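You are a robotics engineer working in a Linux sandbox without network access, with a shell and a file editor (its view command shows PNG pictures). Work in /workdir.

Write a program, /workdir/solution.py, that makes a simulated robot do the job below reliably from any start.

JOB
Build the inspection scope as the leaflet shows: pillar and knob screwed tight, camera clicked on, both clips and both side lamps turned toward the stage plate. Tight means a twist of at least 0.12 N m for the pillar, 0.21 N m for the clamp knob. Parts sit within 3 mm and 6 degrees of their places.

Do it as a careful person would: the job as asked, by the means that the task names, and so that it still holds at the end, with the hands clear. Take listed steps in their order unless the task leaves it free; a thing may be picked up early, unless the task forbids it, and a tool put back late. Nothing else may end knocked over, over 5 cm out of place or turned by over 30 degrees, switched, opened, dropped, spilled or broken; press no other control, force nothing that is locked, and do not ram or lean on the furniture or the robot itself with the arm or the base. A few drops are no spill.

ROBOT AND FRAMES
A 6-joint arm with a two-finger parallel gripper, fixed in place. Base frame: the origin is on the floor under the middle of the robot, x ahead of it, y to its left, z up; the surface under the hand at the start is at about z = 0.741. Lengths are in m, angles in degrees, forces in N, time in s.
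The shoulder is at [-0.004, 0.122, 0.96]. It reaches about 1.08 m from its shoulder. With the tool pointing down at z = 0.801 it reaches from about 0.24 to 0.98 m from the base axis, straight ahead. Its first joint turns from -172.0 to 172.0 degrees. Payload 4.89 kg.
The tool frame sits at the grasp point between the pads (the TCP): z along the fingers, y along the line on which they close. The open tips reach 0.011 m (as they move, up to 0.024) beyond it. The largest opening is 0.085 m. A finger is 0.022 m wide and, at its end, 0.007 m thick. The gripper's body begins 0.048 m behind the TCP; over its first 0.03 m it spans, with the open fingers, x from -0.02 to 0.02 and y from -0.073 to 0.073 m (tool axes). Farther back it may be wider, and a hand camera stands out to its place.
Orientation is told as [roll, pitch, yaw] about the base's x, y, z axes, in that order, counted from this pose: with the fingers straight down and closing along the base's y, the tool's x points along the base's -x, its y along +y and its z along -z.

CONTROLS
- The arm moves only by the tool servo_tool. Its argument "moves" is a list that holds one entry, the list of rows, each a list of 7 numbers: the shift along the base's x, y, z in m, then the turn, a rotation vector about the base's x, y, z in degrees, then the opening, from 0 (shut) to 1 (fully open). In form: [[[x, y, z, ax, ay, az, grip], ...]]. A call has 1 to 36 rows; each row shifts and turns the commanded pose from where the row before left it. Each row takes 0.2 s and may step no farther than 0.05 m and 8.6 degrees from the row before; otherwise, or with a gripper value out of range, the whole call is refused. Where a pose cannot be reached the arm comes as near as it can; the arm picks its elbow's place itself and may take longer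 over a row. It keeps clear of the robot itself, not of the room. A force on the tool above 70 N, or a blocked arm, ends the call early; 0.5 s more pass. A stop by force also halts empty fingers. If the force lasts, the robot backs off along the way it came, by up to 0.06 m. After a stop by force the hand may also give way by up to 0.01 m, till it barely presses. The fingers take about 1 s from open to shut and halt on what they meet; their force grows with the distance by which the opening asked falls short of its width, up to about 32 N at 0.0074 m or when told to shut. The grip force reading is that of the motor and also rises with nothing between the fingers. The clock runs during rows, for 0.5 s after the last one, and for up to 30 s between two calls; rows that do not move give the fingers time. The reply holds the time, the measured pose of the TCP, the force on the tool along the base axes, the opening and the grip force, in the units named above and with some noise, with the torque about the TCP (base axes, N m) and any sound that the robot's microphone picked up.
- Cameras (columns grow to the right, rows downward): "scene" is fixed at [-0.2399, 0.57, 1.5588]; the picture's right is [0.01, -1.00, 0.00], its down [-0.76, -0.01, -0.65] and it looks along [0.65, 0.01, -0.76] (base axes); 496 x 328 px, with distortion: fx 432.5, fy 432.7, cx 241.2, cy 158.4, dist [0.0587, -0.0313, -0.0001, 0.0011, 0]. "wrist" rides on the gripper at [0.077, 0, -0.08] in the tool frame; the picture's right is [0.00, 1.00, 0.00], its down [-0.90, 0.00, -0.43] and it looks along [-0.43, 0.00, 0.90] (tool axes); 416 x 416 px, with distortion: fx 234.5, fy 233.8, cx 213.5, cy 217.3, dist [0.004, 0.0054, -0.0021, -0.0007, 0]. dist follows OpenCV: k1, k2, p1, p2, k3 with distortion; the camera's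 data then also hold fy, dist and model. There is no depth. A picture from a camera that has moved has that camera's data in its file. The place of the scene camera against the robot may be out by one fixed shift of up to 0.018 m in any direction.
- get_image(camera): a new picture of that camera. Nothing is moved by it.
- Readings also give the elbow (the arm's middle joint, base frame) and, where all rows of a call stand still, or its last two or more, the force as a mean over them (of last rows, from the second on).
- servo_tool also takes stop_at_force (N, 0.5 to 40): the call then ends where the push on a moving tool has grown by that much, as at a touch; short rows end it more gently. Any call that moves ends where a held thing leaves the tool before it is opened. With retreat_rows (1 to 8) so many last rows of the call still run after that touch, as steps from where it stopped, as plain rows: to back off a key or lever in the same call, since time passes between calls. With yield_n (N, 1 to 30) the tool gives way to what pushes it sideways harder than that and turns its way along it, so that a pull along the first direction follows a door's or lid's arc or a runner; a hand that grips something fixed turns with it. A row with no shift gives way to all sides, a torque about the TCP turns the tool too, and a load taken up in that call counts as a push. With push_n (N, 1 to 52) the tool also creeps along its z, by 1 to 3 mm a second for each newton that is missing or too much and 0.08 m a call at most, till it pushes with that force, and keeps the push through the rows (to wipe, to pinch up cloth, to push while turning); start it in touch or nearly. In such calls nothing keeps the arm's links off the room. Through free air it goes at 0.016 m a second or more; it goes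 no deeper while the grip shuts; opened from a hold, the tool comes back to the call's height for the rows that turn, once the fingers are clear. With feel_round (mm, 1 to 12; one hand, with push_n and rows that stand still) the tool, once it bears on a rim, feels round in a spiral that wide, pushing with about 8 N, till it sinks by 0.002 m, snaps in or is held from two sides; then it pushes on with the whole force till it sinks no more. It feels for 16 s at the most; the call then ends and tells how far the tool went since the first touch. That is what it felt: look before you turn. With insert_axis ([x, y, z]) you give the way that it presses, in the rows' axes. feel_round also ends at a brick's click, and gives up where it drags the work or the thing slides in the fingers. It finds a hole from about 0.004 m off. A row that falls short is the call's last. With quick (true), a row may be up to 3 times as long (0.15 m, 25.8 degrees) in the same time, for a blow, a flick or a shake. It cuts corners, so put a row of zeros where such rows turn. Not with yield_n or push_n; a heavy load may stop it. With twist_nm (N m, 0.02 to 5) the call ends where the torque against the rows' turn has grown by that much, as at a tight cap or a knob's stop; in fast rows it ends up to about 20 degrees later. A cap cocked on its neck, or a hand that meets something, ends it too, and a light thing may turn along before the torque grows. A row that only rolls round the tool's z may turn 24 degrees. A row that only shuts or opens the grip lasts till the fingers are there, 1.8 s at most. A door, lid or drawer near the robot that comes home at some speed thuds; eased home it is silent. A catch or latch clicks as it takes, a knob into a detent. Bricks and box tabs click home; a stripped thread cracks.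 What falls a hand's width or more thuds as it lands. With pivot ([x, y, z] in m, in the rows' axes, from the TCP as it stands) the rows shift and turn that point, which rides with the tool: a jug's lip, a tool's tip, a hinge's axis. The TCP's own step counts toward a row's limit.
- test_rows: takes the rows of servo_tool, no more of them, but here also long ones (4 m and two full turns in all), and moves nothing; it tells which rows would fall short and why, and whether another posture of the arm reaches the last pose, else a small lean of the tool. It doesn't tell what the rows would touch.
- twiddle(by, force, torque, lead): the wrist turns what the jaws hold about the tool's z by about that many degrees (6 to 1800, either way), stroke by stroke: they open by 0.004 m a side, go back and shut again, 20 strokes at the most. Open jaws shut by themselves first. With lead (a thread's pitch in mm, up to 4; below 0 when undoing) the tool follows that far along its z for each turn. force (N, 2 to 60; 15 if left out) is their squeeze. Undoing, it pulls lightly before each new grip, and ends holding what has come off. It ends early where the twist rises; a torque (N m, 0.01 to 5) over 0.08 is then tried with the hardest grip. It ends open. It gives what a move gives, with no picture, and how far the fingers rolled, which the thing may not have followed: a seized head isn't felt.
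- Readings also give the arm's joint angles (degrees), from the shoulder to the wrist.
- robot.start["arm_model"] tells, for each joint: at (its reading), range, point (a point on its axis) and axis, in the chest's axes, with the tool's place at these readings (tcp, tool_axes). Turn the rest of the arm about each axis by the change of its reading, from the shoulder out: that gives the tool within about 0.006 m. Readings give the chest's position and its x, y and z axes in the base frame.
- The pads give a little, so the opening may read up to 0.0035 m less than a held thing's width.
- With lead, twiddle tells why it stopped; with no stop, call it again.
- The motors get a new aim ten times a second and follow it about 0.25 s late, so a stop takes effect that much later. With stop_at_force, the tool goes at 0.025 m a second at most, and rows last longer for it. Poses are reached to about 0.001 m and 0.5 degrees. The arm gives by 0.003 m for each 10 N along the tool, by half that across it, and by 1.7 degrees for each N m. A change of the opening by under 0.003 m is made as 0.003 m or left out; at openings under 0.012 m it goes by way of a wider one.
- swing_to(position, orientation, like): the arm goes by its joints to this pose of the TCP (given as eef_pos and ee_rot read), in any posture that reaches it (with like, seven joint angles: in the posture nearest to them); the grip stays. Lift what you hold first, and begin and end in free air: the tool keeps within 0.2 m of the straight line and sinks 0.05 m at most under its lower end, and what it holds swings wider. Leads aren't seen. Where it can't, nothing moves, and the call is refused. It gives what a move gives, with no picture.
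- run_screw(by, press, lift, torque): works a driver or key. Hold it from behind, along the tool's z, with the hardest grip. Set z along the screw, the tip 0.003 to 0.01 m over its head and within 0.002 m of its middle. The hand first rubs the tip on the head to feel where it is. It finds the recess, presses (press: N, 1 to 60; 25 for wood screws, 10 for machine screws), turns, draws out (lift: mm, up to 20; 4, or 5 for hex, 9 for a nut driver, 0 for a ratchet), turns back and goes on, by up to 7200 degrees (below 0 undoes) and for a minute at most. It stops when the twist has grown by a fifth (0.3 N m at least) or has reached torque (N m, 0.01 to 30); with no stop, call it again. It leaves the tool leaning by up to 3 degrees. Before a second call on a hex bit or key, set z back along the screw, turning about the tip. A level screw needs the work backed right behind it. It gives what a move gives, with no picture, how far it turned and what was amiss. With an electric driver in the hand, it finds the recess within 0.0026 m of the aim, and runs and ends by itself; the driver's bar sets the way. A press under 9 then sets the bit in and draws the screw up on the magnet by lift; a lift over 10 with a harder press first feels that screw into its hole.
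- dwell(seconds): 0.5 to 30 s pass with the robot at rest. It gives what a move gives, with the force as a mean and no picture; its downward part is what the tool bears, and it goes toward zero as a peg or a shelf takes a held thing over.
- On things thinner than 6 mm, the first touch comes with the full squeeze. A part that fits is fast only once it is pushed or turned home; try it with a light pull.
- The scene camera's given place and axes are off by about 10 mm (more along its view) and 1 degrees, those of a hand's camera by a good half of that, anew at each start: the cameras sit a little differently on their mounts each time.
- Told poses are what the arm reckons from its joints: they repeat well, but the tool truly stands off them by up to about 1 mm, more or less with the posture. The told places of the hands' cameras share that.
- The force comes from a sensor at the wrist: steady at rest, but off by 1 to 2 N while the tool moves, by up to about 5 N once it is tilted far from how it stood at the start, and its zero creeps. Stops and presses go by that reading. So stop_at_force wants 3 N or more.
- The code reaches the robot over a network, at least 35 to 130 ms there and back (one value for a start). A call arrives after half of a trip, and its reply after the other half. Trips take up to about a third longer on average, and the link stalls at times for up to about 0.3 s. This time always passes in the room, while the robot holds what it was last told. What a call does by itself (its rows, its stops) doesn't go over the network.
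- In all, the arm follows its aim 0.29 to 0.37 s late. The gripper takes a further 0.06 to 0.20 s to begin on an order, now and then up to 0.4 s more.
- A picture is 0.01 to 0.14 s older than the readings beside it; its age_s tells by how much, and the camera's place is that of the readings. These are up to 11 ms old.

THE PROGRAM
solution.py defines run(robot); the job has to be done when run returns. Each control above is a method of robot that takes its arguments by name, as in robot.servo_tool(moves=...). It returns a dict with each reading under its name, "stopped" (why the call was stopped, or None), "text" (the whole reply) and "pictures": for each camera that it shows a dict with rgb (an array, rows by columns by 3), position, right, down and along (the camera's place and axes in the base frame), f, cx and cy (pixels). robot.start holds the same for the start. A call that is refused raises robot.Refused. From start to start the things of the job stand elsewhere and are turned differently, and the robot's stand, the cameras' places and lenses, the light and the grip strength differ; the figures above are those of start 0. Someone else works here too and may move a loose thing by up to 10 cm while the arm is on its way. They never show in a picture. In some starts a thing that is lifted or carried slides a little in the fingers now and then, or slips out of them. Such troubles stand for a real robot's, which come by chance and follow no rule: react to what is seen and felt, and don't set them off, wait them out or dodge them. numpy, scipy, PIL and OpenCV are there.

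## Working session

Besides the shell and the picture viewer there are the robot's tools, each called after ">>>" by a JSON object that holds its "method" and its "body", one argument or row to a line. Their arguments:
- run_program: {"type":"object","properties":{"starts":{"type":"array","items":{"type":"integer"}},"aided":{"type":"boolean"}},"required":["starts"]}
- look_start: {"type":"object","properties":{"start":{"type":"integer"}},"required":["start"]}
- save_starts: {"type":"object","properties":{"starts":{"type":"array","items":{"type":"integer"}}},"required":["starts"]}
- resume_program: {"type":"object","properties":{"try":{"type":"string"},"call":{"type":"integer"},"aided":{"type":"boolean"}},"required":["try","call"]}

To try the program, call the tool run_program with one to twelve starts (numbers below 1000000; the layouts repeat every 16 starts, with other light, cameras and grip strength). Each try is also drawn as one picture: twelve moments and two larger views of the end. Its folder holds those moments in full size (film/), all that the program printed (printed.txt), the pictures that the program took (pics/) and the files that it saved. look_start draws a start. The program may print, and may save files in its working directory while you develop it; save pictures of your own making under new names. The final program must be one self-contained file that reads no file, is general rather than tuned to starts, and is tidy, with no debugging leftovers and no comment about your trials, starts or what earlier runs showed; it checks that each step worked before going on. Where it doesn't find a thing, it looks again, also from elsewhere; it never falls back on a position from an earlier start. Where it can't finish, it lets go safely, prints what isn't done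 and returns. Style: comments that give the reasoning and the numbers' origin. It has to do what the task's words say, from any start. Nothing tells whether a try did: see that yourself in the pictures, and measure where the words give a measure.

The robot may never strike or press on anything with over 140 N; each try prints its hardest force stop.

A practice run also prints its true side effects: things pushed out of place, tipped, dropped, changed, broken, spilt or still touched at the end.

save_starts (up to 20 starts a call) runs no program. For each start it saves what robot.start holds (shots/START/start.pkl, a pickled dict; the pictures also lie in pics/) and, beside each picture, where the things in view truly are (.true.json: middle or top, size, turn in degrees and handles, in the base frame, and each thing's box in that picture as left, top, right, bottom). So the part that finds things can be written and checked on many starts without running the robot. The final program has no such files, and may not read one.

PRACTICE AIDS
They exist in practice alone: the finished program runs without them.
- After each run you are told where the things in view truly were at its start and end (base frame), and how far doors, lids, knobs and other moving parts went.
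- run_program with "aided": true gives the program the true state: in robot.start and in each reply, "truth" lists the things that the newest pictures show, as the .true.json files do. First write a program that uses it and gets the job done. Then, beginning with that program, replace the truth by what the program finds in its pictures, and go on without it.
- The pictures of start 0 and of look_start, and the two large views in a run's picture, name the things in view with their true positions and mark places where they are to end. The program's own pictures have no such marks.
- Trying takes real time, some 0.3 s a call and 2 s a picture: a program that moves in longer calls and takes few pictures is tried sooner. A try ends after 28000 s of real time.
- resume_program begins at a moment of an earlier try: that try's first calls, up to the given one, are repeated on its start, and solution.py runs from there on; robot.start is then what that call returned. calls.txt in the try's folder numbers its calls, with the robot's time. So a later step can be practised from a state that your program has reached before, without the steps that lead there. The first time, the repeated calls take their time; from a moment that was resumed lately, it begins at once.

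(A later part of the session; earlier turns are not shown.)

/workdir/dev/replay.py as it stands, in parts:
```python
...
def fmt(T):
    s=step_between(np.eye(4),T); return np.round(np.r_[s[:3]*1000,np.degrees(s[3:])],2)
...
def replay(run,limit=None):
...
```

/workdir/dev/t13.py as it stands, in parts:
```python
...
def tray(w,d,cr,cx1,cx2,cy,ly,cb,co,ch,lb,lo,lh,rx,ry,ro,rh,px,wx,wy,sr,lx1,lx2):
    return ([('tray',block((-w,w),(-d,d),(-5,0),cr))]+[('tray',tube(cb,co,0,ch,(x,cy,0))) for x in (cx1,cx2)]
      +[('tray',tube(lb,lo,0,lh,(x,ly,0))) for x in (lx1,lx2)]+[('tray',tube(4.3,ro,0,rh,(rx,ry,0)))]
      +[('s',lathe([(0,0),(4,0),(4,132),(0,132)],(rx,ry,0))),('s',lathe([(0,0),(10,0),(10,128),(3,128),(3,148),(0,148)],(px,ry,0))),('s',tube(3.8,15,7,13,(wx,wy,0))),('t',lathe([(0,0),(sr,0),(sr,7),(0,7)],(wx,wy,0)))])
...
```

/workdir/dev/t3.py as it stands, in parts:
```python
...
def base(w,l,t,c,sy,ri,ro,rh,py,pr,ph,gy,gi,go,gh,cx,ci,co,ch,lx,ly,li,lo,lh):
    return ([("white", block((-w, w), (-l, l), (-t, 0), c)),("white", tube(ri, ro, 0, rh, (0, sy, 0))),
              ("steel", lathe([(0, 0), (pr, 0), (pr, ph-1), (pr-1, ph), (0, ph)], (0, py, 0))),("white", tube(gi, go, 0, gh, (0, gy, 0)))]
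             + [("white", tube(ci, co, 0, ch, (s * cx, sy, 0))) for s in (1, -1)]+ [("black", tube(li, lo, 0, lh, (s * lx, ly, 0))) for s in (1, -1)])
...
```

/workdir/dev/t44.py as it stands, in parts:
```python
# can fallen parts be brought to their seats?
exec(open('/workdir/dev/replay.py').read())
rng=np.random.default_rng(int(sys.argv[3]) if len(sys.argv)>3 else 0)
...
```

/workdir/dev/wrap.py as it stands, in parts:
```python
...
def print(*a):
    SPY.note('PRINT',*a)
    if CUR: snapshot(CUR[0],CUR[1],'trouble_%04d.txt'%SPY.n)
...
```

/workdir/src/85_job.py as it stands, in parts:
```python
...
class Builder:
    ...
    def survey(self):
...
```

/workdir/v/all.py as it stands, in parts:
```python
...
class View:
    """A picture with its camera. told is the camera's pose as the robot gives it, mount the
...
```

View /workdir/v/a.png

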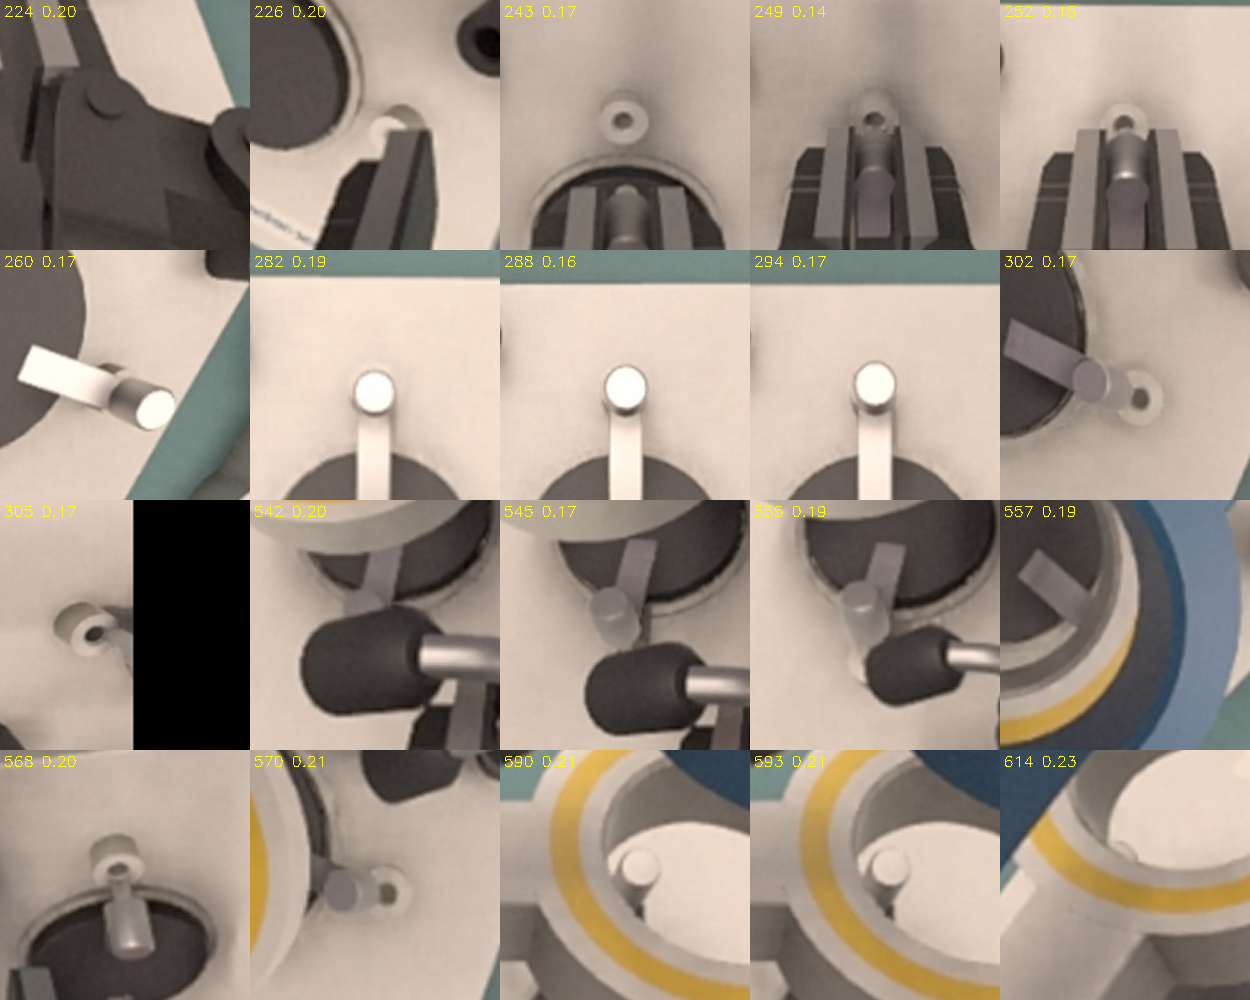

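```bash
cd /workdir; python dev/crop.py 033_start63 "[0.352,0.722,0.770]" 240 262 0.025 0.3; sed -n 228,266p runs/033_start63/calls.txt | awk '{printf "%s:%s:%s ", $1,$2,substr($4,1,3)}'; cat dev/replay.py; cat src/65_bench.py
```

```text
[243, 246, 249, 252, 258, 260]
228:620.1:get 229:622.7:ser 230:622.8:get 231:625.1:ser 232:625.2:get 233:627.6:ser 234:630.7:ser 235:630.7:get 236:632.1:ser 237:633.7:ser 238:635.8:ser 239:637.6:ser 240:639.9:ser 241:639.9:get 242:646.4:ser 243:646.4:get 244:648.1:ser 245:650.9:ser 246:651.0:get 247:652.6:ser 248:654.0:ser 249:654.1:get 250:659.5:ser 251:661.0:ser 252:661.0:get 253:662.6:ser 254:665.3:ser 255:668.5:ser 256:670.6:ser 257:672.2:ser 258:672.3:get 259:679.0:ser 260:679.0:get 261:683.0:ser 262:683.0:get 263:685.7:ser 264:685.7:get 265:688.3:ser 266:688.4:get # offline replay of a run's wrist pictures; exec this, then B=replay('024_start26')
import glob,json,pickle,sys,time,os
exec(''.join(open(f).read() for f in sorted(glob.glob('/workdir/src/*.py'))))
np.set_printoptions(precision=2, suppress=True, linewidth=200)
def fmt(T):
    s=step_between(np.eye(4),T); return np.round(np.r_[s[:3]*1000,np.degrees(s[3:])],2)
def loadpic(f):
    p=json.load(open(f));p['rgb']=cv2.imread(f[:-4]+'png')[:,:,::-1].copy();p['position']=np.array(p['position']);return p
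class Replay:
    class Refused(Exception): pass
    def __init__(s,run):
        k=int(run.split('start')[1])%16;s.start=pickle.load(open(f'/workdir/shots/{k}/start.pkl','rb'));d=f'/workdir/runs/{run}/pics/'
        s.start['pictures']={c:loadpic(d+f'000_{c}.json') for c in('scene','wrist')}
        s.files=sorted(glob.glob(d+'*_wrist.json'),key=lambda f:int(os.path.basename(f).split('_')[0]))[1:];s.i=0
        s.off=np.zeros(3);s.start['eef_pos']=(View(s.start['pictures']['wrist']).T@inv(LENS))[:3,3]
def replay(run,limit=None):
    R=Replay(run);b=Builder(R);arm=b.arm
    def look(target,distance,terrain,**k):
        if R.i>=(limit or len(R.files)): raise NoWay('no more')
        # the next recorded picture, if it looks at about the target
        p=loadpic(R.files[R.i]);p['position']=p['position']-R.off;v=View(p,arm.mount);v.file=R.files[R.i]
        v.tool,v.opening=v.told@inv(LENS),FULL;v.blind=blind_spots(v,v.tool,v.opening)
        c=apply(inv(v.T),target)
        if np.abs(c[:2]/c[2]).max()>0.8 or c[2]<0: raise NoWay('elsewhere')
        R.i+=1;b.views.append(v);return v
    b.views=[];arm.look=look;return b
def overlay(view,centre,half,sc,bodies,label=''):
    u=view.project(np.array([centre]))[0];M=np.array([[sc,0,-(u[0]-half)*sc],[0,sc,-(u[1]-half)*sc]],float)
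    im=cv2.warpAffine(view.rgb[:,:,::-1],M,(int(2*half*sc),)*2,flags=cv2.INTER_CUBIC);im=(255*(im/255.)**.65).astype(np.uint8)
    for b in bodies:
        e=visible_edges(view,b,[o for o in bodies if o is not b],4.0)
        for q in e.uv@M[:,:2].T+M[:,2]: cv2.circle(im,(int(q[0]*8),int(q[1]*8)),6,(0,0,255) if b is bodies[0] else (0,255,0),-1,cv2.LINE_AA,3)
    cv2.putText(im,label,(3,16),0,.5,(0,255,255),1);return im
def load_state(path,robot=None):
    import io,zlib,base64
    sh={'robot':robot,'TRAY':TRAY,**{'s'+k:v for k,v in SHAPES.items()},**{'step%d'%i:s for i,s in enumerate(STEPS)}}
    class Uk(pickle.Unpickler):
        def persistent_load(s,k): return sh.get(k)
        def find_class(s,m,n): return globals()[n] if n in('Builder','Arm','Bench','Hand','Body','Kinematics','Grasp','Step') else super().find_class(m,n)
    b,i,n=Uk(io.BytesIO(zlib.decompress(base64.b64decode(open(path).read().split()[1])))).load();B=b.bench
    B._ground=None,None;B.__dict__.setdefault('decoys',[])
    for p in B.bodies()+[B.held]*bool(B.held): p.__dict__.setdefault('unseen_from',[]);p.__dict__.setdefault('misses',0)
    return b,i
class Mover:
    class Refused(Exception): pass
    def __init__(s): s.g=1
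    def servo_tool(s,moves,**k):
        T=s.arm.aim
        return {'stopped':None,'text':'','eef_pos':T[:3,3],'ee_rot':Rotation.from_matrix((T@DOWN)[:3,:3]).as_euler('xyz',degrees=True),'gripper_width':s.w}
def picfile(run,n):
    calls=[int(l.split()[0]) for l in open(f'/workdir/runs/{run}/calls.txt') if 'get_image' in l]
    files=sorted(glob.glob(f'/workdir/runs/{run}/pics/*_wrist.json'),key=lambda f:int(os.path.basename(f).split('_')[0]))[1:]
    assert len(calls)==len(files),(len(calls),len(files))
    return files[calls.index(n)]


# ---------------------------------------------------------------- what lies where

# The loose parts, the most telling first: what is found no longer passes for something else.
KIT = ("base", "pillar", "rod", "washer", "camera", "lens arm", "knob", "adapter", "ring lamp", "lens",
       "long sleeve", "plate", "short sleeve", "lamp", "lamp", "clip", "clip")
ROUND = {"pillar", "rod", "plate", "long sleeve", "short sleeve", "washer", "knob", "lens", "adapter"}

# The sides that a part may have down: as it is laid out, and besides that after a fall.
LAID_OUT = {"clip": [(0.25, 0, -1), Y, -Y], "lamp": [Y, -Y], "adapter": [-Z, X], "rod": []}
FALLEN = {"pillar": [X], "rod": [X], "long sleeve": [X], "short sleeve": [X], "lens": [X, Z], "knob": [Z, X],
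          "adapter": [Z], "camera": [X, Z], "clip": [(0.45, 0, 1)]}

# Likenesses: a part scores 0.4 to 0.8, a shiny one in a blurred picture down to 0.27. Other things
# score under 0.35, from close by mostly under 0.24, and a bare place under 0.17.
SURE, LIKELY, STILL_THERE, GONE = 0.5, 0.36, 0.25, 0.17


@functools.lru_cache(maxsize=None)
def rests_of(name, fallen):
    """A part's resting poses, each with the yaws that look different."""
    shape, rests = SHAPES[name], []
    for down in LAID_OUT.get(name, [-Z]) + FALLEN.get(name, []) * fallen:
        rest = shape.resting(down)
        round_trip = 360 if abs(rest[2, 2]) < 0.999 else 1 if name in ROUND else 90 if name == "camera" else 360
        rests.append((rest, range(0, round_trip, 10 if shape.radius > 0.06 else 15)))
    return rests


class Bench:
    """Keeps track of the things on the bench."""
    OVERVIEW = ((0.40, -0.28), (0.17, -0.28), (-0.08, -0.28), (-0.32, -0.28), (-0.34, 0.04),
                (-0.12, -0.08), (0.12, -0.06), (0.33, 0.14), (0.38, -0.08))      # on the mat, round the leaflet

    def __init__(self, arm):
        self.arm = arm
        self.mat = self.leaflet = self.tint = None
        self.wall_margin = self.leaflet_margin = 0.045      # the fixed camera places things no better
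        self.tray = self.base = self.held = None
        self.loose, self.built = [], []
        self.missing = [(name, None) for name in KIT]      # each with its last known place
        self.handled = set()                                # only what has been moved is likely to have fallen
        self.decoys = []                                    # places of things that only looked like parts
        self.close_views = []                               # of the body that was last examined
        self._terrain = self._ground = None, None

    # ------------------------------------------------------------ the map

    def bodies(self):
        return [b for b in (self.tray, self.base, *self.built, *self.loose) if b]

    def around(self, body, reach=0.12):
        """What may hide a body."""
        return neighbours(body, self.bodies() + [b for b in (self.held,) if b], reach)

    def terrain(self, without=None):
        bodies = [Body(MAT, self.mat), Body(SURROUNDINGS, self.mat @ shift(x=-self.wall_margin))]
        bodies += [Body(LEAFLET_ROOM, self.leaflet @ shift(x, -self.leaflet_margin)) for x in (-self.leaflet_margin, self.leaflet_margin)]
        bodies += [b for b in self.bodies() if b is not without]
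        unknown = max((SHAPES[name].corners[:, 2].max() + 0.01 for name, _ in self.missing), default=-1.0)
        key = unknown, np.array([b.T for b in bodies]).tobytes()
        if key != self._terrain[0]:
            self._terrain = key, Terrain(self.mat, bodies, unknown)
        return self._terrain[1]

    def ground(self):
        """The terrain of what a part may lie on."""
        bodies = [Body(MAT, self.mat)] + [Body(SLABS[b.name], b.T) for b in (self.tray, self.base) if b]
        key = np.array([b.T for b in bodies]).tobytes()
        if key != self._ground[0]:
            self._ground = key, Terrain(self.mat, bodies)
        return self._ground[1]

    def sunk(self, body):
        """How far a body reaches into the lowest ground under it."""
        points = apply(body.T, body.shape.sparse)
        return (points[:, 2] - self.ground().above(points)).min() - points[:, 2].min()

    def ahead(self, point):
        """The tool pointing down at a point, with the roll joint in the middle of its range."""
        x, y, _ = point - self.arm.kinematics.foot
        return turn(Z, np.degrees(np.arctan2(y, x)) - 10) @ DOWN

    # ------------------------------------------------------------ looking

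    def look(self, target, distance, **how):
        view = self.arm.look(target, distance, self.terrain(), **how)
        return self.checked(view) if self.tint is not None else view

    def looks(self, targets, distance, spin=0, **how):
        """Views of those of the targets that the arm can look at."""
        views = []
        for target in targets:
            try:
                views.append(self.look(target, distance, **{"like": turn(Z, spin) @ self.ahead(target), **how}))
            except NoWay:
                continue
        return views

    def checked(self, view):
        """Paints a new view, and doubts whatever it ought to show and doesn't. Something unknown may
        be in the way, so each viewpoint may raise a doubt only once."""
        paint(view, self.tint)
        if self.held:
            self.held.T = view.tool @ self.arm.in_hand
        for body in [b for b in (self.base, *self.loose) if b]:
            if (np.linalg.norm(view.eye - body.middle) > min(0.6, 16 * body.shape.radius)
                    or any(np.linalg.norm(view.eye - eye) < 0.02 for eye in body.unseen_from)):
                continue
            points, others = apply(body.T, body.shape.sparse[::4]), self.around(body)
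            shown = view.shows(view.project(points)) & (apply(inv(view.T), points)[:, 2] > 0.03)
            for other in self.around(body, 0.6):
                shown[shown] = ~other.hides(view.eye, points[shown])
            if shown.mean() > 0.6:
                probe = Body(body.shape, body.T)
                fit(probe, [view], others, spread_about(pose(body.middle), body, 2, 3), reaches=(4, 2))
                if likeness(probe, [view], others) < GONE:
                    body.doubted = True
                    body.unseen_from.append(view.eye)
        return view

    def overview(self):
        targets = [apply(self.mat, (x, y, 0)) for x, y in self.OVERVIEW]
        return self.looks(targets, 0.33, like=self.mat @ turn(Z, 90) @ DOWN, where=(0, -0.25), size=0.2)

    # ------------------------------------------------------------ the first survey

    def survey(self, scene):
        """Finds the mat in the fixed camera's view, then everything on it with the hand camera."""
        paint(scene, mat_tint([scene]))
        mat, _ = find_rectangle([scene], "teal", ["wood"], MAT_SIZE, shift(z=MAT_LEVEL), 1.4, 0.005, np.arange(180))
        self.mat = mat @ turn(Z, 180 * (mat[:3, 1] @ (mat[:3, 3] - self.arm.kinematics.foot) < 0))
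        self.find_leaflet([scene], self.mat @ shift(-0.02, 0.15), 0.06)
        while self.wall_margin > 0 and not self.arm.is_free(self.terrain()):      # the arm can't be in the wall
            self.wall_margin -= 0.01
        views = self.overview()
        pads = view_of_pads(views)
        self.remount(rough_mount(pads), views)
        self.tint = mat_tint(views)
        for view in views:
            paint(view, self.tint)
        self.find_mat(views)
        self.find_leaflet(views, self.leaflet, 0.03)
        self.wall_margin, self.leaflet_margin = 0.006, 0.004
        self.find_tray(views)
        self.take_stock(views)
        if self.base is None:
            self.recover("base")
        more = []
        for spin, lean, way in ((0, 30, -90), (-70, 35, 180), (-120, 0, 0), (0, 25, 90), (70, 35, 0), (120, 0, 0)):
            ahead = self.ahead(self.base.middle)
            like = turn(turn(Z, way)[:3, :3] @ -ahead[:3, 0], lean) @ turn(Z, spin) @ ahead
            more += self.looks([self.base.T[:3, 3]], 0.24, like=like, where=(0, -0.25), size=0.15)
        self.remount(fine_mount(self.arm.mount, pads, views + more, self.base, self.around(self.base)), views + more)
        self.base.T = aligned(self.base.T, Z)
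        self.mat[2, 3] = self.leaflet[2, 3] = (self.base.T[2, 3] - 0.014 + MAT_LEVEL) / 2
        self.find_mat(views)
        self.find_tray(views + more)
        for body in self.loose:
            self.settle(body, showing(body, views + more), 0.006)
        self.take_stock(views + more)
        self.take_stock(views + more, examine=True)

    def remount(self, mount, views):
        self.arm.mount = mount
        for view in views:
            view.T = view.told @ mount
            view.blind = blind_spots(view, view.tool, view.opening)

    def find_mat(self, views):
        self.mat, _ = find_rectangle(views, "teal", ["wood"], MAT_SIZE, self.mat, 0.48, 0.002, np.arange(-3, 3.1, 0.25))

    def find_leaflet(self, views, about, reach):
        tries = [Body(LEAFLET, about @ shift(x, y)) for x in (-reach, 0, reach) for y in (-0.7 * reach, 0, 0.7 * reach)]
        weight = spread((reach / MM, reach / MM, 1), (0.5, 0.5, 10))
        self.leaflet = max(tries, key=lambda b: fit(b, views, weight=weight, reaches=(14, 8, 4, 2))).T

    def find_tray(self, views):
        T, share = find_rectangle(views, "tray", ["wood", "teal"], TRAY_SIZE, self.mat @ shift(z=0.005), 0.5, 0.003,
                                  np.arange(-90, 90, 1.5))
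        if share > 0.5:
            tries = [Body(TRAY, T @ turn(Z, yaw), "tray") for yaw in (0, 180)]
            for body in tries:
                fit(body, showing(body, views, 6), self.loose, spread((5, 5, 0.5), (0.1, 0.1, 2)), reaches=(5, 3, 2))
            self.tray = max(tries, key=lambda b: likeness(b, showing(b, views, 6), self.loose))

    # ------------------------------------------------------------ finding parts

    def finder(self, views, fallen):
        finder = Finder(views, self.mat)
        finder.explain(Body(LEAFLET_ROOM, self.leaflet))
        for body in self.bodies():
            finder.explain(body, slab=body is self.tray or body is self.base and fallen)
        return finder

    def take_stock(self, views, examine=False, fallen=False, names=KIT):
        """Searches views for the missing parts. Finds count if they are sure, or else after a close look."""
        finder, ground = self.finder(views, fallen), self.ground()
        for entry in [entry for entry in self.missing if entry[0] in names]:
            name, shape = entry[0], SHAPES[entry[0]]
            rests = rests_of(name, fallen)
            found = finder.find(name, shape, rests, ground, 10 if name in ("clip", "rod") else 4) if rests else []
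            for body in found:
                seen = showing(body, views)
                if name == "rod":                               # any long edge looks like it, but goes on past its ends
                    body.likeness += 0.1 - 0.8 * max(likeness(Body(shape, body.T @ shift(z=z)), seen) for z in (-0.1, 0.1))
                elif examine and seen and shape.radius < 0.05 and body.likeness < SURE:
                    self.rescan(body, seen, fallen)             # with its shadow, colour places a small part poorly
            if name in ON_TRAY and self.tray:
                home = Body(shape, self.tray.T @ pose(np.array(ON_TRAY[name]) * MM), name)
                self.settle(home, showing(home, views), 0.003)
                home.likeness += 0.23                           # its holder speaks for it
                found.append(home)
            found = sorted((b for b in found if all(np.linalg.norm(b.middle - place) > 0.025 for place in self.decoys)),
                           key=lambda b: -b.likeness)
            if examine:
                found = [b for b in found[:8] if b.likeness > GONE + 0.05]
                for body in found:
                    if self.examine(body, fallen) and body.likeness > LIKELY:
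                        found = [body]
                        break
            best = max(found, key=lambda b: b.likeness, default=None)
            if best and best.likeness > (STILL_THERE if examine else SURE):
                self.missing = [e for e in self.missing if e is not entry]
                self.add(best)
                finder.explain(best)

    def add(self, body):
        if body.name == "base":
            self.base = body
            for part in self.built:
                part.T = body.T @ part.seat
        else:
            self.loose.append(body)

    def lose(self, body):
        """Strikes a part from the map; it has to be searched for."""
        self.loose = [b for b in self.loose if b is not body]
        self.base = None if body is self.base else self.base
        self.missing.append((body.name, body.middle))
        self.handled.add(body.name)

    def dismiss(self, body):
        """Strikes off a body that can't be taken, if it may well be something else. Tells whether it did."""
        if body.likeness < LIKELY + 0.05:
            self.decoys.append(body.middle)
            self.lose(body)
        return body not in self.loose

    def recover(self, name):
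        """Searches for a missing part: round its last place, all over, then closely by strips from two sides."""
        count = sum(n == name for n, _ in self.missing)
        near = next(place for n, place in self.missing if n == name)
        sweeps = [self.overview]
        if near is not None:
            middle = np.r_[near[:2], self.mat[2, 3]]
            ring = [middle + self.mat[:3, :3] @ (x, y, 0) for x, y in ((0, 0), (0.09, 0.05), (0, -0.1), (-0.09, 0.05))]
            sweeps.insert(0, lambda: self.looks(ring, 0.25, size=0.06))
        for spin, y in itertools.product((0, 90), (-0.27, -0.11, 0.05, 0.21)):
            strip = [apply(self.mat, (x * np.sign(np.sin(20 * y)), y, 0)) for x in np.linspace(-0.42, 0.42, 6)]
            sweeps.append(functools.partial(self.looks, [p for p in strip if self.terrain().above(p) > -0.17], 0.2, spin, size=0.05))
        for k, sweep in enumerate(sweeps):
            views = sweep()
            if views:
                self.take_stock(views, examine=True, fallen=name in self.handled or k > 1, names=[name])
            if sum(n == name for n, _ in self.missing) < count:
                return
        raise Hopeless(f"the {name} is nowhere to be seen")

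    def update(self):
        """Looks into every doubt, and finds whatever is missing."""
        for _ in range(40):
            doubted = next((b for b in (self.base, *self.loose) if b and b.doubted), None)
            if self.missing:
                self.recover(min(self.missing, key=lambda entry: KIT.index(entry[0]))[0])
            elif doubted is None:
                return
            elif not self.examine(doubted):
                self.lose(doubted)

    def settle(self, body, views, doubt):
        """Fits a body on the bench to views. Where it nearly rests on one of its sides, it rests quite so."""
        if not views:
            return 0.0
        riders = self.built if body.name == "base" else []
        for part in riders:
            part.T = body.T @ part.seat
        others = [b for b in self.around(body) if b not in riders]
        weight = spread_about(pose(body.middle), body, (4, 4, 1.2), (5, 5, 10))
        fit(body, views, others, weight, reaches=reaches_for(body, views, doubt), riders=riders)
        body.likeness = likeness(body, views, others + riders)
        free, lying = (body.likeness, body.T), tilt_of(body.T) > 3
        rest = body.shape.resting(-body.T[2, :3]) if lying else np.eye(4)
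        if tilt_of(body.T @ inv(rest)) < 15 and (body.name != "rod" or tilt_of(body.T) > 45):      # it leans in its holder
            level = aligned(body.T @ inv(rest), Z, apply(rest, body.shape.middle)) @ rest
            weight = spread_about(pose(body.middle), body, (4, 4, 1.2), (0.4, 0.4, 10) if lying else (0.05, 0.05, 10))
            fit(body, views, others, weight, level, (3, 2, 2), riders)
            body.likeness = likeness(body, views, others + riders)
            if lying and not riders and body.likeness < free[0] - 0.05:      # it leans on something
                body.likeness, body.T = free
        if body.name != "base":                             # a part upside down can pass for a sunken upright one
            body.likeness *= 1 - 0.5 * ramp(self.sunk(body), 5 * MM, 10 * MM)
        return body.likeness

    def examine(self, body, fallen=False):
        """Looks closely at a body from two sides, or four if it is hard to make out, and fits it. Tells
        whether it is really there."""
        distance, size = 0.125 + body.shape.radius, body.shape.radius + 0.01 + 0.12 * (body.name == "base")
        views = []
        for _ in range(2):
            count = len(views)
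            for right in (-0.3, 0.3):
                views += self.looks([body.middle], distance, like=None if views else self.ahead(body.middle),
                                    where=(right, -0.25), apart=views, size=size)
            if len(views) > count and self.settle(body, views, 0.006) < SURE + 0.05 and body.name != "base":
                self.rescan(body, views, fallen or body.name in self.handled)
            if not GONE < body.likeness < SURE + 0.03:
                break
        body.doubted, self.close_views = False, views
        return body.likeness > STILL_THERE

    def rescan(self, body, views, fallen):
        """Tries all the ways in which a part may lie at about its place, and keeps the best."""
        ground, place = self.ground(), pose(body.middle)
        poses = [ground.carrying(body.shape, place @ turn(Z, yaw) @ rest) for rest, yaws in rests_of(body.name, fallen)
                 for yaw in np.arange(0, yaws.stop, 8)]
        best = body.likeness, body.T
        for T in scan(body.shape, poses, lattice(X, Y, 0.016, 0.0016), views, 6):
            body.T = T
            best = max(best, (self.settle(body, views, 0.003) - 0.02, body.T), key=lambda pair: pair[0])
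        body.likeness, body.T = best
```

View /workdir/v/a.png

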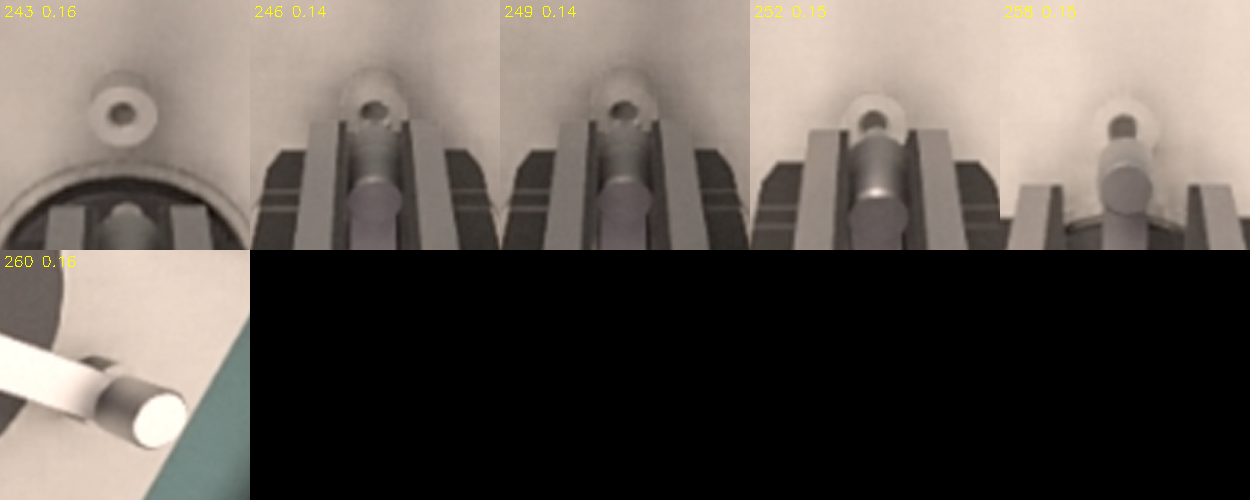

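```bash
cd /workdir; cat src/40_fit.py src/62_calibrate.py
```

```text
# ---------------------------------------------------------------- pictures, and fitting shapes to them

class View:
    """A picture with its camera. told is the camera's pose as the robot gives it, mount the
    correction to that, and blind the pixels that the fingers cover."""

    def __init__(self, picture, mount=None, blind=None):
        axes = np.array([picture["right"], picture["down"], picture["along"]], float).T
        self.told = pose(picture["position"], Rotation.from_matrix(axes).as_matrix())
        self.T = self.told if mount is None else self.told @ mount
        self.rgb = np.asarray(picture["rgb"], np.uint8)
        self.focal = np.array([picture["f"], picture.get("fy", picture["f"])], float)
        self.centre = np.array([picture["cx"], picture["cy"]], float) - 0.5      # counted from pixel middles
        self.dist = np.array(picture.get("dist", np.zeros(5)), float)
        self.smooth = cv2.GaussianBlur(self.rgb.astype(np.float32), (0, 0), 0.6)
        self.blind = np.zeros(self.rgb.shape[:2], bool) if blind is None else blind
        self.drawn = {}

    @property
    def eye(self):
        return self.T[:3, 3]

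    def ridges(self):
        """For eight directions, how clearly an edge runs across that direction near each pixel."""
        level = self.smooth.mean(2, keepdims=True) + 25
        gx, gy = (cv2.Sobel(self.smooth, -1, k, 1 - k) / 8 / level for k in (1, 0))
        power = np.array([((gx * np.cos(a) + gy * np.sin(a)) ** 2).sum(2) for a in np.arange(8) * np.pi / 8])
        maps = power / (power + 3 * np.roll(power, 4, 0) + 0.05 ** 2) * ~self.blind
        return np.array([cv2.GaussianBlur(m, (0, 0), 1.1) for m in maps.astype(np.float32)], np.float16)

    def pixels(self, c):
        """Pixels of points given in the camera's frame."""
        depth = np.maximum(c[..., 2], 1e-3)
        x, y = np.clip(c[..., 0] / depth, -1.8, 1.8), np.clip(c[..., 1] / depth, -1.8, 1.8)
        k1, k2, p1, p2, k3 = self.dist
        r = np.minimum(x * x + y * y, 2.2)
        g = 1 + r * (k1 + r * (k2 + r * k3))
        return np.stack([x * g + 2 * p1 * x * y + p2 * (r + 2 * x * x),
                         y * g + 2 * p2 * x * y + p1 * (r + 2 * y * y)], -1) * self.focal + self.centre

    def project(self, points):
        return self.pixels(apply(inv(self.T), points))

    def shows(self, uv, border=3):
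        h, w = self.blind.shape
        u, v = np.round(uv[..., 0]).astype(int), np.round(uv[..., 1]).astype(int)
        inside = (u >= border) & (u < w - border) & (v >= border) & (v < h - border)
        return inside & ~self.blind[np.clip(v, 0, h - 1), np.clip(u, 0, w - 1)]


def sample(image, uv):
    """The image's values at an array of pixel places."""
    flat = uv.reshape(-1, 2).astype(np.float32)
    padded = np.r_[flat, np.zeros((-len(flat) % 512 + 512, 2), np.float32)].reshape(-1, 512, 2)
    values = cv2.remap(image, padded, None, cv2.INTER_LINEAR, borderMode=cv2.BORDER_REPLICATE)
    return values.reshape((-1,) + image.shape[2:])[:len(flat)].reshape(uv.shape[:-1] + image.shape[2:])


class Body:
    """A shape at a pose."""

    def __init__(self, shape, T, name=""):
        self.shape, self.T, self.name = shape, T, name
        self.likeness, self.doubted = 0.0, False
        self.unseen_from = []           # places from which the camera failed to see it
        self.stops = self.misses = 0    # how often it was put down on its way, and how often a grasp missed it

    @property
    def middle(self):
        return apply(self.T, self.shape.middle)

    def hides(self, eye, points):
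        back = inv(self.T)
        return self.shape.hides(apply(back, eye), apply(back, points))


class Edges:
    """The edge points of a body that a view shows: index into the shape, pixel, normal in the
    picture (outward on the outline), and whether the point is on an outline."""

    def __init__(self, index, uv, normal, outline):
        self.index, self.uv, self.normal, self.outline = index, uv, normal, outline


def visible_edges(view, body, others=(), spacing=2.5):
    s, C = body.shape, inv(view.T) @ body.T
    eye = inv(C)[:3, 3]
    sight = eye - s.points
    front1, front2 = (sight * s.n1).sum(1) > 0, (sight * s.n2).sum(1) > 0
    i = np.nonzero((front1 != front2) | (s.sharp & front1 & front2))[0]
    c = apply(C, s.points[i])
    uv = view.pixels(c)
    along = view.pixels(c + s.tangents[i] @ C[:3, :3].T * 0.1 * MM) - uv
    size = np.linalg.norm(along, axis=1) * s.lengths[i] / (0.1 * MM)
    keep = (s.lottery[i] < size / spacing) & view.shows(uv) & (c[:, 2] > 0.02)
    keep[keep] = ~s.hides(eye, s.points[i[keep]])
    for other in others:
        keep[keep] = ~other.hides(view.eye, apply(body.T, s.points[i[keep]]))
    i, c, uv, along = i[keep], c[keep], uv[keep], unit(along[keep])
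    normal = np.c_[along[:, 1], -along[:, 0]]
    outward = view.pixels(c + (s.n1[i] + s.n2[i]) @ C[:3, :3].T * 0.1 * MM) - uv
    normal *= np.where((normal * outward).sum(1) < 0, -1.0, 1.0)[:, None]
    return Edges(i, uv, normal, (front1 != front2)[i])


def claimed(view, e, others):
    """Which edge points lie along an edge of one of the other bodies, and so prove nothing."""
    taken = np.zeros(len(e.uv), bool)
    for other in others:
        key = id(other.shape), (inv(view.T) @ other.T).tobytes()
        if key not in view.drawn:
            theirs = visible_edges(view, other, spacing=1.5)
            view.drawn[key] = cKDTree(theirs.uv), np.r_[theirs.normal, [(0, 0)]]
        tree, normals = view.drawn[key]
        nearest = tree.query(e.uv, distance_upper_bound=2.5)[1]
        taken |= np.abs((normals[nearest] * e.normal).sum(1)) > 0.97
    return taken


def steps_across(view, e, reach):
    """Looks along each edge point's normal. Gives the offsets (pixels) and contrasts of the
    three strongest steps of colour within reach."""
    t = np.arange(-reach - 1.0, reach + 1.01, 0.5)
    line = e.uv[:, None] + e.normal[:, None] * t[None, :, None]
    side = e.normal[:, None, ::-1] * (0.8, -0.8)
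    profile = (sample(view.smooth, line + side) + sample(view.smooth, line - side)) / 2
    slope = np.linalg.norm(profile[:, 2:] - profile[:, :-2], axis=2)
    level = profile[:, 1:-1].mean(2)
    left, mid, right = slope[:, :-2], slope[:, 1:-1], slope[:, 2:]
    contrast = mid / (level[:, 1:-1] + 25.0) * ((mid > left) & (mid >= right)) * view.shows(line[:, 2:-2], 1)
    offset = t[2:-2] + 0.25 * np.clip((left - right) / np.minimum(left - 2 * mid + right, -1e-6), -1, 1)
    best = np.argsort(-contrast, axis=1)[:, :3]
    return np.take_along_axis(offset, best, 1), np.take_along_axis(contrast, best, 1)


class Match:
    """A body's edges in one view, with the steps of colour near them."""

    def __init__(self, view, body, others, reach):
        self.view, self.body = view, body
        self.e = visible_edges(view, body, others)
        self.points = body.shape.points[self.e.index]
        self.offsets, contrast = steps_across(view, self.e, reach)
        self.trust = contrast ** 2 / (contrast ** 2 + 0.07 ** 2)      # grain alone gives about 0.02

    def equations(self, scale):
        """Residuals (pixels) to the likeliest step, their weights, and their derivatives by a
        small step of the body and of the camera, each in its own axes."""
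        C = inv(self.view.T) @ self.body.T
        c = apply(C, self.points)
        shifted = ((self.view.pixels(c) - self.e.uv) * self.e.normal).sum(1)
        residuals = self.offsets - shifted[:, None]
        weights = self.trust / (1 + (residuals / scale) ** 2) ** 2
        k = np.arange(len(c)), weights.argmax(1)
        g = self.e.normal * self.view.focal / c[:, 2:]
        g = np.c_[g, -(g * c[:, :2]).sum(1) / c[:, 2]]
        gb = g @ C[:3, :3]
        return residuals[k], weights[k], np.c_[gb, np.cross(self.points, gb)], -np.c_[g, np.cross(c, g)]


# Neighbouring edge points share their errors, so each counts as if it were good to a pixel only.
def spread(mm, degrees):
    """The weight matrix of a belief about a pose: its spreads along and about the body's axes."""
    return np.diag(1 / np.r_[np.ones(3) * mm * MM, np.radians(np.ones(3) * degrees)] ** 2)


def carried(S):
    """The matrix that turns a small step of a body into that of a frame S riding on it."""
    back = S[:3, :3].T
    return np.block([[back, back @ np.cross(S[:3, 3], np.eye(3))], [np.zeros((3, 3)), back]])


def spread_about(frame, body, mm, degrees):
    """The same for spreads along and about the axes of another frame."""
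    A = carried(inv(body.T) @ frame)
    return A.T @ spread(mm, degrees) @ A


def fit(body, views, others=(), weight=None, belief=None, reaches=(6, 3, 2), riders=()):
    """Moves the body, and the riders with it, until their edges lie on the pictures' edges, held
    toward the believed pose by weight. Gives the share of the edge points that found their edge."""
    belief = body.T if belief is None else belief
    weight = spread(10, 20) if weight is None else weight
    group = [body, *riders]
    seats = [np.eye(4)] + [inv(body.T) @ b.T for b in riders]
    for reach in reaches:
        matches = [(Match(view, b, [*others, *(o for o in group if o is not b)], reach), carried(S))
                   for view in views for b, S in zip(group, seats)]
        for scale in np.geomspace(reach, reach / 2.5, 4):
            H, g = weight.copy(), -weight @ step_between(belief, body.T)
            for m, A in matches:
                r, w, J, _ = m.equations(scale)
                H += ((J @ A).T * w) @ J @ A
                g += ((J @ A).T * w) @ r
            T = twisted(body.T, np.linalg.solve(H, g))
            for b, S in zip(group, seats):
                b.T = T @ S
    found = np.concatenate([np.zeros(0)] + [m.equations(1.2)[1] for m, _ in matches])
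    return float(found.sum() / max(len(found), 12))


def scan(shape, poses, shifts, views, keep):
    """Tries a shape at each pose with each shift, and gives the few whose edges meet the most edges."""
    ranked = []
    for T in poses:
        score, count = np.zeros(len(shifts)), 10
        for view in views:
            e = visible_edges(view, Body(shape, T), spacing=4)
            uv = view.project(apply(T, shape.points[e.index]) + shifts[:, None])
            u, v = np.moveaxis(np.clip(uv.round().astype(int), 0, np.array(view.blind.shape[::-1]) - 1), -1, 0)
            direction = np.round(np.arctan2(e.normal[:, 1], e.normal[:, 0]) * 8 / np.pi).astype(int) % 8
            score += (view.ridges[direction, v, u] * view.shows(uv)).sum(1, dtype=float)
            count += len(e.index)
        ranked.append((-score.max() / count, len(ranked), moved(T, shifts[score.argmax()])))
    return [T for _, _, T in sorted(ranked)[:keep]]


def lattice(a, b, reach, pitch):
    """Shifts on a square grid along two axes."""
    steps = np.arange(-reach, reach + pitch / 2, pitch)
    return (steps[:, None, None] * a + steps[:, None] * b).reshape(-1, 3)


# ---------------------------------------------------------------- how the hand camera sits
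# It stands up to 15 mm and a degree off its told place. The open pads, which every picture shows,
# give the shift; views of the base from many sides give the rest.

PADS = Shape([("black", block((-11, 11), sorted((side * FULL / 2 / MM, side * (FULL / 2 / MM + 6.6))),
                              (tip_reach(FULL) / MM - 37.5, tip_reach(FULL) / MM))) for side in (1, -1)])


def view_of_pads(views):
    """A view in the tool's frame in which all but the fingers is washed out."""
    view = copy.copy(views[0])
    view.smooth = np.percentile([v.smooth for v in views], 75, axis=0).astype(np.float32)
    view.told, view.T, view.blind = LENS, LENS, np.zeros_like(view.blind)
    return view


def rough_mount(pads):
    """The shift of the camera that puts the pads' outlines between dark and light."""
    e = visible_edges(pads, Body(PADS, np.eye(4)), spacing=5)
    tips = e.outline & (PADS.points[e.index, 2] > -0.012)
    points, out = apply(inv(LENS), PADS.points[e.index[tips]]), 1.5 * e.normal[tips]
    grey = np.log(pads.smooth.mean(2) + 10)

    def contrast(shifts):
        uv = pads.pixels(points - shifts)
        return np.clip(sample(grey, uv + out) - sample(grey, uv - out), -0.2, 0.6).mean(1)

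    shifts = np.stack(np.meshgrid(*[np.arange(-22, 23) * MM] * 3), -1).reshape(-1, 1, 3)
    return pose(shifts[np.concatenate([contrast(some) for some in np.array_split(shifts, 45)]).argmax(), 0])


def fine_mount(mount, pads, views, base, others):
    """Fits the mount and the base's pose together."""
    first, fingers = mount, Body(PADS, np.eye(4))
    for reach in (8, 5, 3, 2, 2):
        for view in (pads, *views):
            view.T = view.told @ mount
        matches = [Match(pads, fingers, (), reach)] + [Match(view, base, others, reach) for view in views]
        for scale in np.geomspace(reach, reach / 2.5, 4):
            H, g = np.zeros((12, 12)), np.zeros(12)
            H[:6, :6], H[6:, 6:] = spread(2, 1), spread(10, 10)
            g[:6] = -H[:6, :6] @ step_between(first, mount)
            for m in matches:
                r, w, by_body, by_camera = m.equations(scale)
                J = np.c_[by_camera, by_body * (m.body is base)]
                H += (J.T * w) @ J
                g += (J.T * w) @ r
            step = np.linalg.solve(H, g)
            mount, base.T = twisted(mount, step[:6]), twisted(base.T, step[6:])
            for view in (pads, *views):
                view.T = view.told @ mount
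    return mount
```

```bash
cd /workdir; cat > dev/mkstate.py <<'E'
# replays the survey of a run from its pictures, and keeps mount, tint, mat and base
exec(open('/workdir/dev/replay.py').read())
run=sys.argv[1];b=replay(run,int(sys.argv[2]) if len(sys.argv)>2 else 18);B=b.bench
B.take_stock_=B.take_stock
def ts(views,examine=False,**k):
    if not examine: B.take_stock_(views,names=('base',))
B.take_stock=ts
B.survey(View(b.robot.start['pictures']['scene']))
pickle.dump(dict(mount=b.arm.mount,tint=B.tint,mat=B.mat,base=B.base.T,leaflet=B.leaflet,tray=B.tray and B.tray.T),open(f'/workdir/v/{run}.pkl','wb'))
print(fmt(b.arm.mount),fmt(B.base.T),b.robot.i)
E
time python dev/mkstate.py 033_start63; cat src/45_find.py | sed -n 1,279p | grep -n "def " ; grep -n "def likeness" -A45 src/45_find.py
```

```text
5:def ramp(x, zero, one):
9:def tints(rgb):
15:def mat_tint(views):
21:def paint(view, mat):
25:    def near(a0, c0, inner, outer):
37:    def unlike(difference):
63:def silhouette(view, body, first_solid=0):
73:def find_rectangle(views, inside, outside, size, around, reach, pitch, yaws):
95:def showing(body, views, most=4):
106:def reaches_for(body, views, doubt):
112:def edges_found(body, views, others, rivals=()):
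128:def sharpness(body, views, others=()):
134:def likeness(body, views, others=()):
155:def neighbours(body, bodies, reach):
166:    def __init__(self, views, mat, middle=(0, -0.04), half=(0.51, 0.34)):
173:    def explain(self, body, slab=False):
180:    def evidence(self, colour, level):
195:    def template(self, shape, rest):
213:    def guesses(self, shape, rests, spots):
245:    def find(self, name, shape, rests, floor, spots=4):
261:def front_first(camera, views):
264:    def mark(face, view, width, height):
272:    def seen(marks):
134:def likeness(body, views, others=()):
135-    """How well views bear a body out, from 0 to 1: each of its solids must have its edges and its colour."""
136-    s = body.shape
137-    edges, colours = edges_found(body, views, others, others), np.zeros((2, len(s.colours)))
138-    pick = np.arange(0, len(s.skin), max(1, len(s.skin) // 150))
139-    for view in views:
140-        eye, points = apply(inv(body.T), view.eye), apply(body.T, s.skin[pick])
141-        uv = view.project(points)
142-        seen = ((unit(eye - s.skin[pick]) * s.skin_normals[pick]).sum(1) > 0.3) & view.shows(uv)
143-        seen[seen] = ~s.hides(eye, s.skin[pick[seen]])
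144-        for other in others:
145-            seen[seen] = ~other.hides(view.eye, points[seen])
146-        for k, name in enumerate(s.colours):
147-            values = sample(view.colours[name], uv[seen & (s.skin_solid[pick] == k)])
148-            colours[:, k] += values.sum() / 255, len(values)
149-    if not edges[1].any():
150-        return 0.0
151-    scores = (edges[0] / (edges[1] + 3) + 0.02) * (0.15 + 0.85 * ramp((colours[0] + 0.4) / (colours[1] + 1), 0, 0.5))
152-    return float(np.exp(np.average(np.log(scores), weights=np.sqrt(edges[1]))))
153-
154-
155-def neighbours(body, bodies, reach):
156-    return [b for b in bodies if b is not body and b.shape is not MAT
157-            and np.linalg.norm(b.middle - body.middle) < b.shape.radius + body.shape.radius + reach]
158-
159-
160-class Finder:
161-    """Searches a stretch of the bench in a set of views. Colours, looked up at several heights, give
162-    the likely places of a shape in each of its resting poses; its edges then decide between them."""
163-    PITCH = 3 * MM
164-    HEIGHTS = np.array([0, 6, 12, 20, 30, 45, 65, 90, 120]) * MM
165-
166-    def __init__(self, views, mat, middle=(0, -0.04), half=(0.51, 0.34)):
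167-        self.views, self.mat = views, mat
168-        xs, ys = (np.arange(m - h, m + h, self.PITCH) for m, h in zip(middle, half))
169-        self.grid = np.stack([*np.meshgrid(xs, ys), np.zeros((len(ys), len(xs)))], -1)
170-        self.free = [v.shows(np.moveaxis(np.indices(v.blind.shape)[::-1], 0, -1)).astype(np.uint8) for v in views]
171-        self.known, self.places = [], {}
172-
173-    def explain(self, body, slab=False):
174-        """Takes a known body's pixels out of the evidence, but for a slab that things may lie on."""
175-        self.known.append(body)
176-        for view, free in zip(self.views, self.free):
177-            mask = silhouette(view, body, int(slab))
178-            free[cv2.dilate(mask, np.ones((3, 3), np.uint8)) > 0] = 0
179-Traceback (most recent call last):
  File "/workdir/dev/mkstate.py", line 8, in <module>
    B.survey(View(b.robot.start['pictures']['scene']))
    ~~~~~~~~^^^^^^^^^^^^^^^^^^^^^^^^^^^^^^^^^^^^^^^^^^
  File "<string>", line 1448, in survey
  File "<string>", line 1568, in recover
Hopeless: the base is nowhere to be seen

real	0m9.136s
user	0m14.148s
sys	0m0.333s
```

```bash
cd /workdir; cat > dev/mkstate.py <<'E'
# replays the survey of a run from its pictures, and keeps mount, tint, mat and base
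exec(open('/workdir/dev/replay.py').read())
run=sys.argv[1];b=replay(run,int(sys.argv[2]) if len(sys.argv)>2 else 40);B=b.bench
B.take_stock_=B.take_stock
def ts(views,examine=False,**k):
    if B.base is None: B.take_stock_(views,examine=examine,names=('base',))
B.take_stock=ts
B.survey(View(b.robot.start['pictures']['scene']))
pickle.dump(dict(mount=b.arm.mount,tint=B.tint,mat=B.mat,base=B.base.T,leaflet=B.leaflet,tray=B.tray and B.tray.T),open(f'/workdir/v/{run}.pkl','wb'))
print(fmt(b.arm.mount),fmt(B.base.T),b.robot.i)
E
time python dev/mkstate.py 033_start63; sed -n 1,133p src/45_find.py
```

```text
[-1.29 -6.71 -0.47 -0.53  0.54 -0.03] [365.73 675.02 755.15   0.    -0.   132.14] 26


# ---------------------------------------------------------------- finding things

def ramp(x, zero, one):
    return np.clip((x - zero) / (one - zero), 0, 1)


def tints(rgb):
    """Log brightness, log green/red and log blue/green. Light and colour cast only add to these."""
    r, g, b = cv2.split(cv2.GaussianBlur(rgb.astype(np.float32), (0, 0), 0.9) + 4)
    return np.dstack([np.log((r + g + b) / 3), np.log(g / r), np.log(b / g)])


def mat_tint(views):
    """The tints of the mat, the only large teal thing, as one camera shows them."""
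    t = np.concatenate([tints(v.rgb)[~v.blind] for v in views])
    return np.median(t[(t[:, 1] > 0.15) & (np.abs(t[:, 2]) < 0.22)], axis=0)


def paint(view, mat):
    """Gives the view a map for each colour, from 0 to 255. The numbers are tints measured against the mat's."""
    light, a, c = cv2.split(tints(view.rgb) - mat.astype(np.float32))

    def near(a0, c0, inner, outer):
        return ramp(np.hypot(a - a0, c - c0), outer, inner)

    teal = cv2.resize(near(0, 0, 0.07, 0.14) * ~view.blind, None, None, 1 / 8, 1 / 8, cv2.INTER_AREA)
    lit, share = (cv2.GaussianBlur(m, (0, 0), 6) for m in (teal * cv2.resize(light, teal.shape[::-1]), teal))
    shade = light - cv2.resize(lit / (share + 0.02), light.shape[::-1])      # against the mat nearby

    # Steel is a mirror: greyish, and unlike its surroundings on every side. Printed lines and the
    # borders of large things are not steel.
    n = int(np.clip(6.5 / max(view.eye[2] - MAT_LEVEL, 0.1), 18, 45))       # about 28 mm, in pixels
    wide, fine = (tints(cv2.medianBlur(view.rgb, size)) for size in (n * 3 // 2 | 1, 5))

    def unlike(difference):
        d = np.abs(difference)
        return np.maximum(ramp(d[..., 0], 0.04, 0.14), ramp(np.hypot(d[..., 1], d[..., 2]), 0.02, 0.06))

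    around, (h, w) = np.pad(wide, ((n, n), (n, n), (0, 0)), "edge"), light.shape
    sides = [(round(n + n * np.sin(t)), round(n + n * np.cos(t))) for t in np.arange(8) * np.pi / 4]
    odd = np.min([unlike(fine - around[i:i + h, j:j + w]) for i, j in sides], axis=0)
    border = unlike(cv2.morphologyEx(wide, cv2.MORPH_GRADIENT, np.ones((3, 3), np.uint8)) / 1.5)
    grey = near(-0.33, -0.04, 0.17, 0.33) * ramp(shade, -0.9, -0.6)
    view.colours = {
        "teal": near(0, 0, 0.07, 0.14),
        "wood": near(-0.6, -0.32, 0.08, 0.16),
        "tray": near(-0.31, 0, 0.03, 0.06) * ramp(light, -0.6, -0.3),
        "white": near(-0.36, -0.06, 0.04, 0.08) * ramp(light, -0.1, 0.25),
        "lit": np.maximum(near(-0.36, -0.06, 0.04, 0.08) * ramp(light, -0.3, 0), near(-0.45, -0.56, 0.12, 0.22)),
        "black": near(-0.3, 0, 0.15, 0.3) * ramp(shade, -0.15, -0.45),
        "blue": ramp(c, 0.1, 0.2),
        "brass": ramp(c, -0.45, -0.65) * ramp(a, -1.1, -0.9),
        "red": ramp(a, -0.75, -0.95) * ramp(c, -0.5, -0.35),
        "steel": grey * odd * (1 - border),
        "wire": grey * np.maximum(odd, unlike(tints(view.rgb) - fine)),
    }
    view.colours = {name: (255 * m + 0.5).astype(np.uint8) for name, m in view.colours.items()}
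    return view


def silhouette(view, body, first_solid=0):
    """The pixels that a body covers, from one of its solids on."""
    mask = np.zeros(view.blind.shape, np.uint8)
    c = apply(inv(view.T) @ body.T, body.shape.triangles[body.shape.triangle_solid >= first_solid])
    c = c[(c[:, :, 2].min(1) > 0.02) & (np.linalg.det(c) < 0)]
    for corners in np.round(view.pixels(c) * 8).astype(np.int32):
        cv2.fillConvexPoly(mask, corners, 1, shift=3)
    return mask


def find_rectangle(views, inside, outside, size, around, reach, pitch, yaws):
    """The level rectangle that holds the most of one colour and the least of the others, within
    reach of a pose and at its height."""
    steps = np.arange(-reach, reach, pitch)
    grid = apply(around, np.stack([*np.meshgrid(steps, steps), np.zeros((len(steps),) * 2)], -1))
    votes, count = 0.0, 0.3
    for view in views:
        c = apply(inv(view.T), grid)
        uv = view.pixels(c)
        seen = view.shows(uv) & (c[..., 2] > 0.05)
        votes += seen * sample(view.colours[inside] / 255 - sum(view.colours[name] / 255 for name in outside), uv)
        count += seen
    votes, found = (votes / count).astype(np.float32), []
    for yaw in yaws:
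        M = cv2.getRotationMatrix2D((reach / pitch,) * 2, float(yaw), 1)
        box = tuple(int(n) | 1 for n in np.asarray(size) / pitch)
        _, best, _, at = cv2.minMaxLoc(cv2.blur(cv2.warpAffine(votes, M, votes.shape), box, borderType=cv2.BORDER_CONSTANT))
        found.append((best, yaw, *(cv2.invertAffineTransform(M) @ (*at, 1) * pitch - reach)))
    best, yaw, x, y = max(found)
    return around @ shift(x, y) @ turn(Z, yaw), best


def showing(body, views, most=4):
    """The nearest views that show most of a body."""
    points = apply(body.T, body.shape.skin[::max(1, len(body.shape.skin) // 30)])
    ranked = []
    for view in views:
        share = view.shows(view.project(points)).mean() * (apply(inv(view.T), body.middle)[2] > 0.03)
        if share > 0.4:
            ranked.append((np.linalg.norm(view.eye - body.middle) / share, len(ranked), view))
    return [view for _, _, view in sorted(ranked)[:most]]


def reaches_for(body, views, doubt):
    """Search ranges in pixels, from one that covers a doubt in metres down to the finest."""
    first = np.clip(doubt * views[0].focal[0] / np.linalg.norm(views[0].eye - body.middle), 3, 20)
    return tuple(np.geomspace(first, 2, 2 + int(np.log(first / 2) / 0.55)).round())


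def edges_found(body, views, others, rivals=()):
    """For each solid of a body, how many of its edge points lie on an edge that runs the right
    way, and how many were sought. The edges of rivals don't count."""
    edges = np.zeros((2, len(body.shape.colours)))
    for view in views:
        m = Match(view, body, others, 2)
        residuals, weights = m.equations(1.3)[:2]
        at, n = m.e.uv + m.e.normal * residuals[:, None], m.e.normal
        across, along = (((sample(view.smooth, at + d) - sample(view.smooth, at - d)) ** 2).sum(1)
                         for d in (n * 0.8, n[:, ::-1] * (0.8, -0.8)))
        own = ~claimed(view, m.e, rivals)
        np.add.at(edges[0], body.shape.solid[m.e.index], own * weights * across / (across + 2 * along + 1e-3))
        np.add.at(edges[1], body.shape.solid[m.e.index], own)
    return edges


def sharpness(body, views, others=()):
    """The share of a body's edges that are found. It serves where the hand's shade spoils the colours."""
    found, sought = edges_found(body, views, others).sum(1)
    return float(found / (sought + 5))


real	0m14.564s
user	0m25.377s
sys	0m0.247s
```

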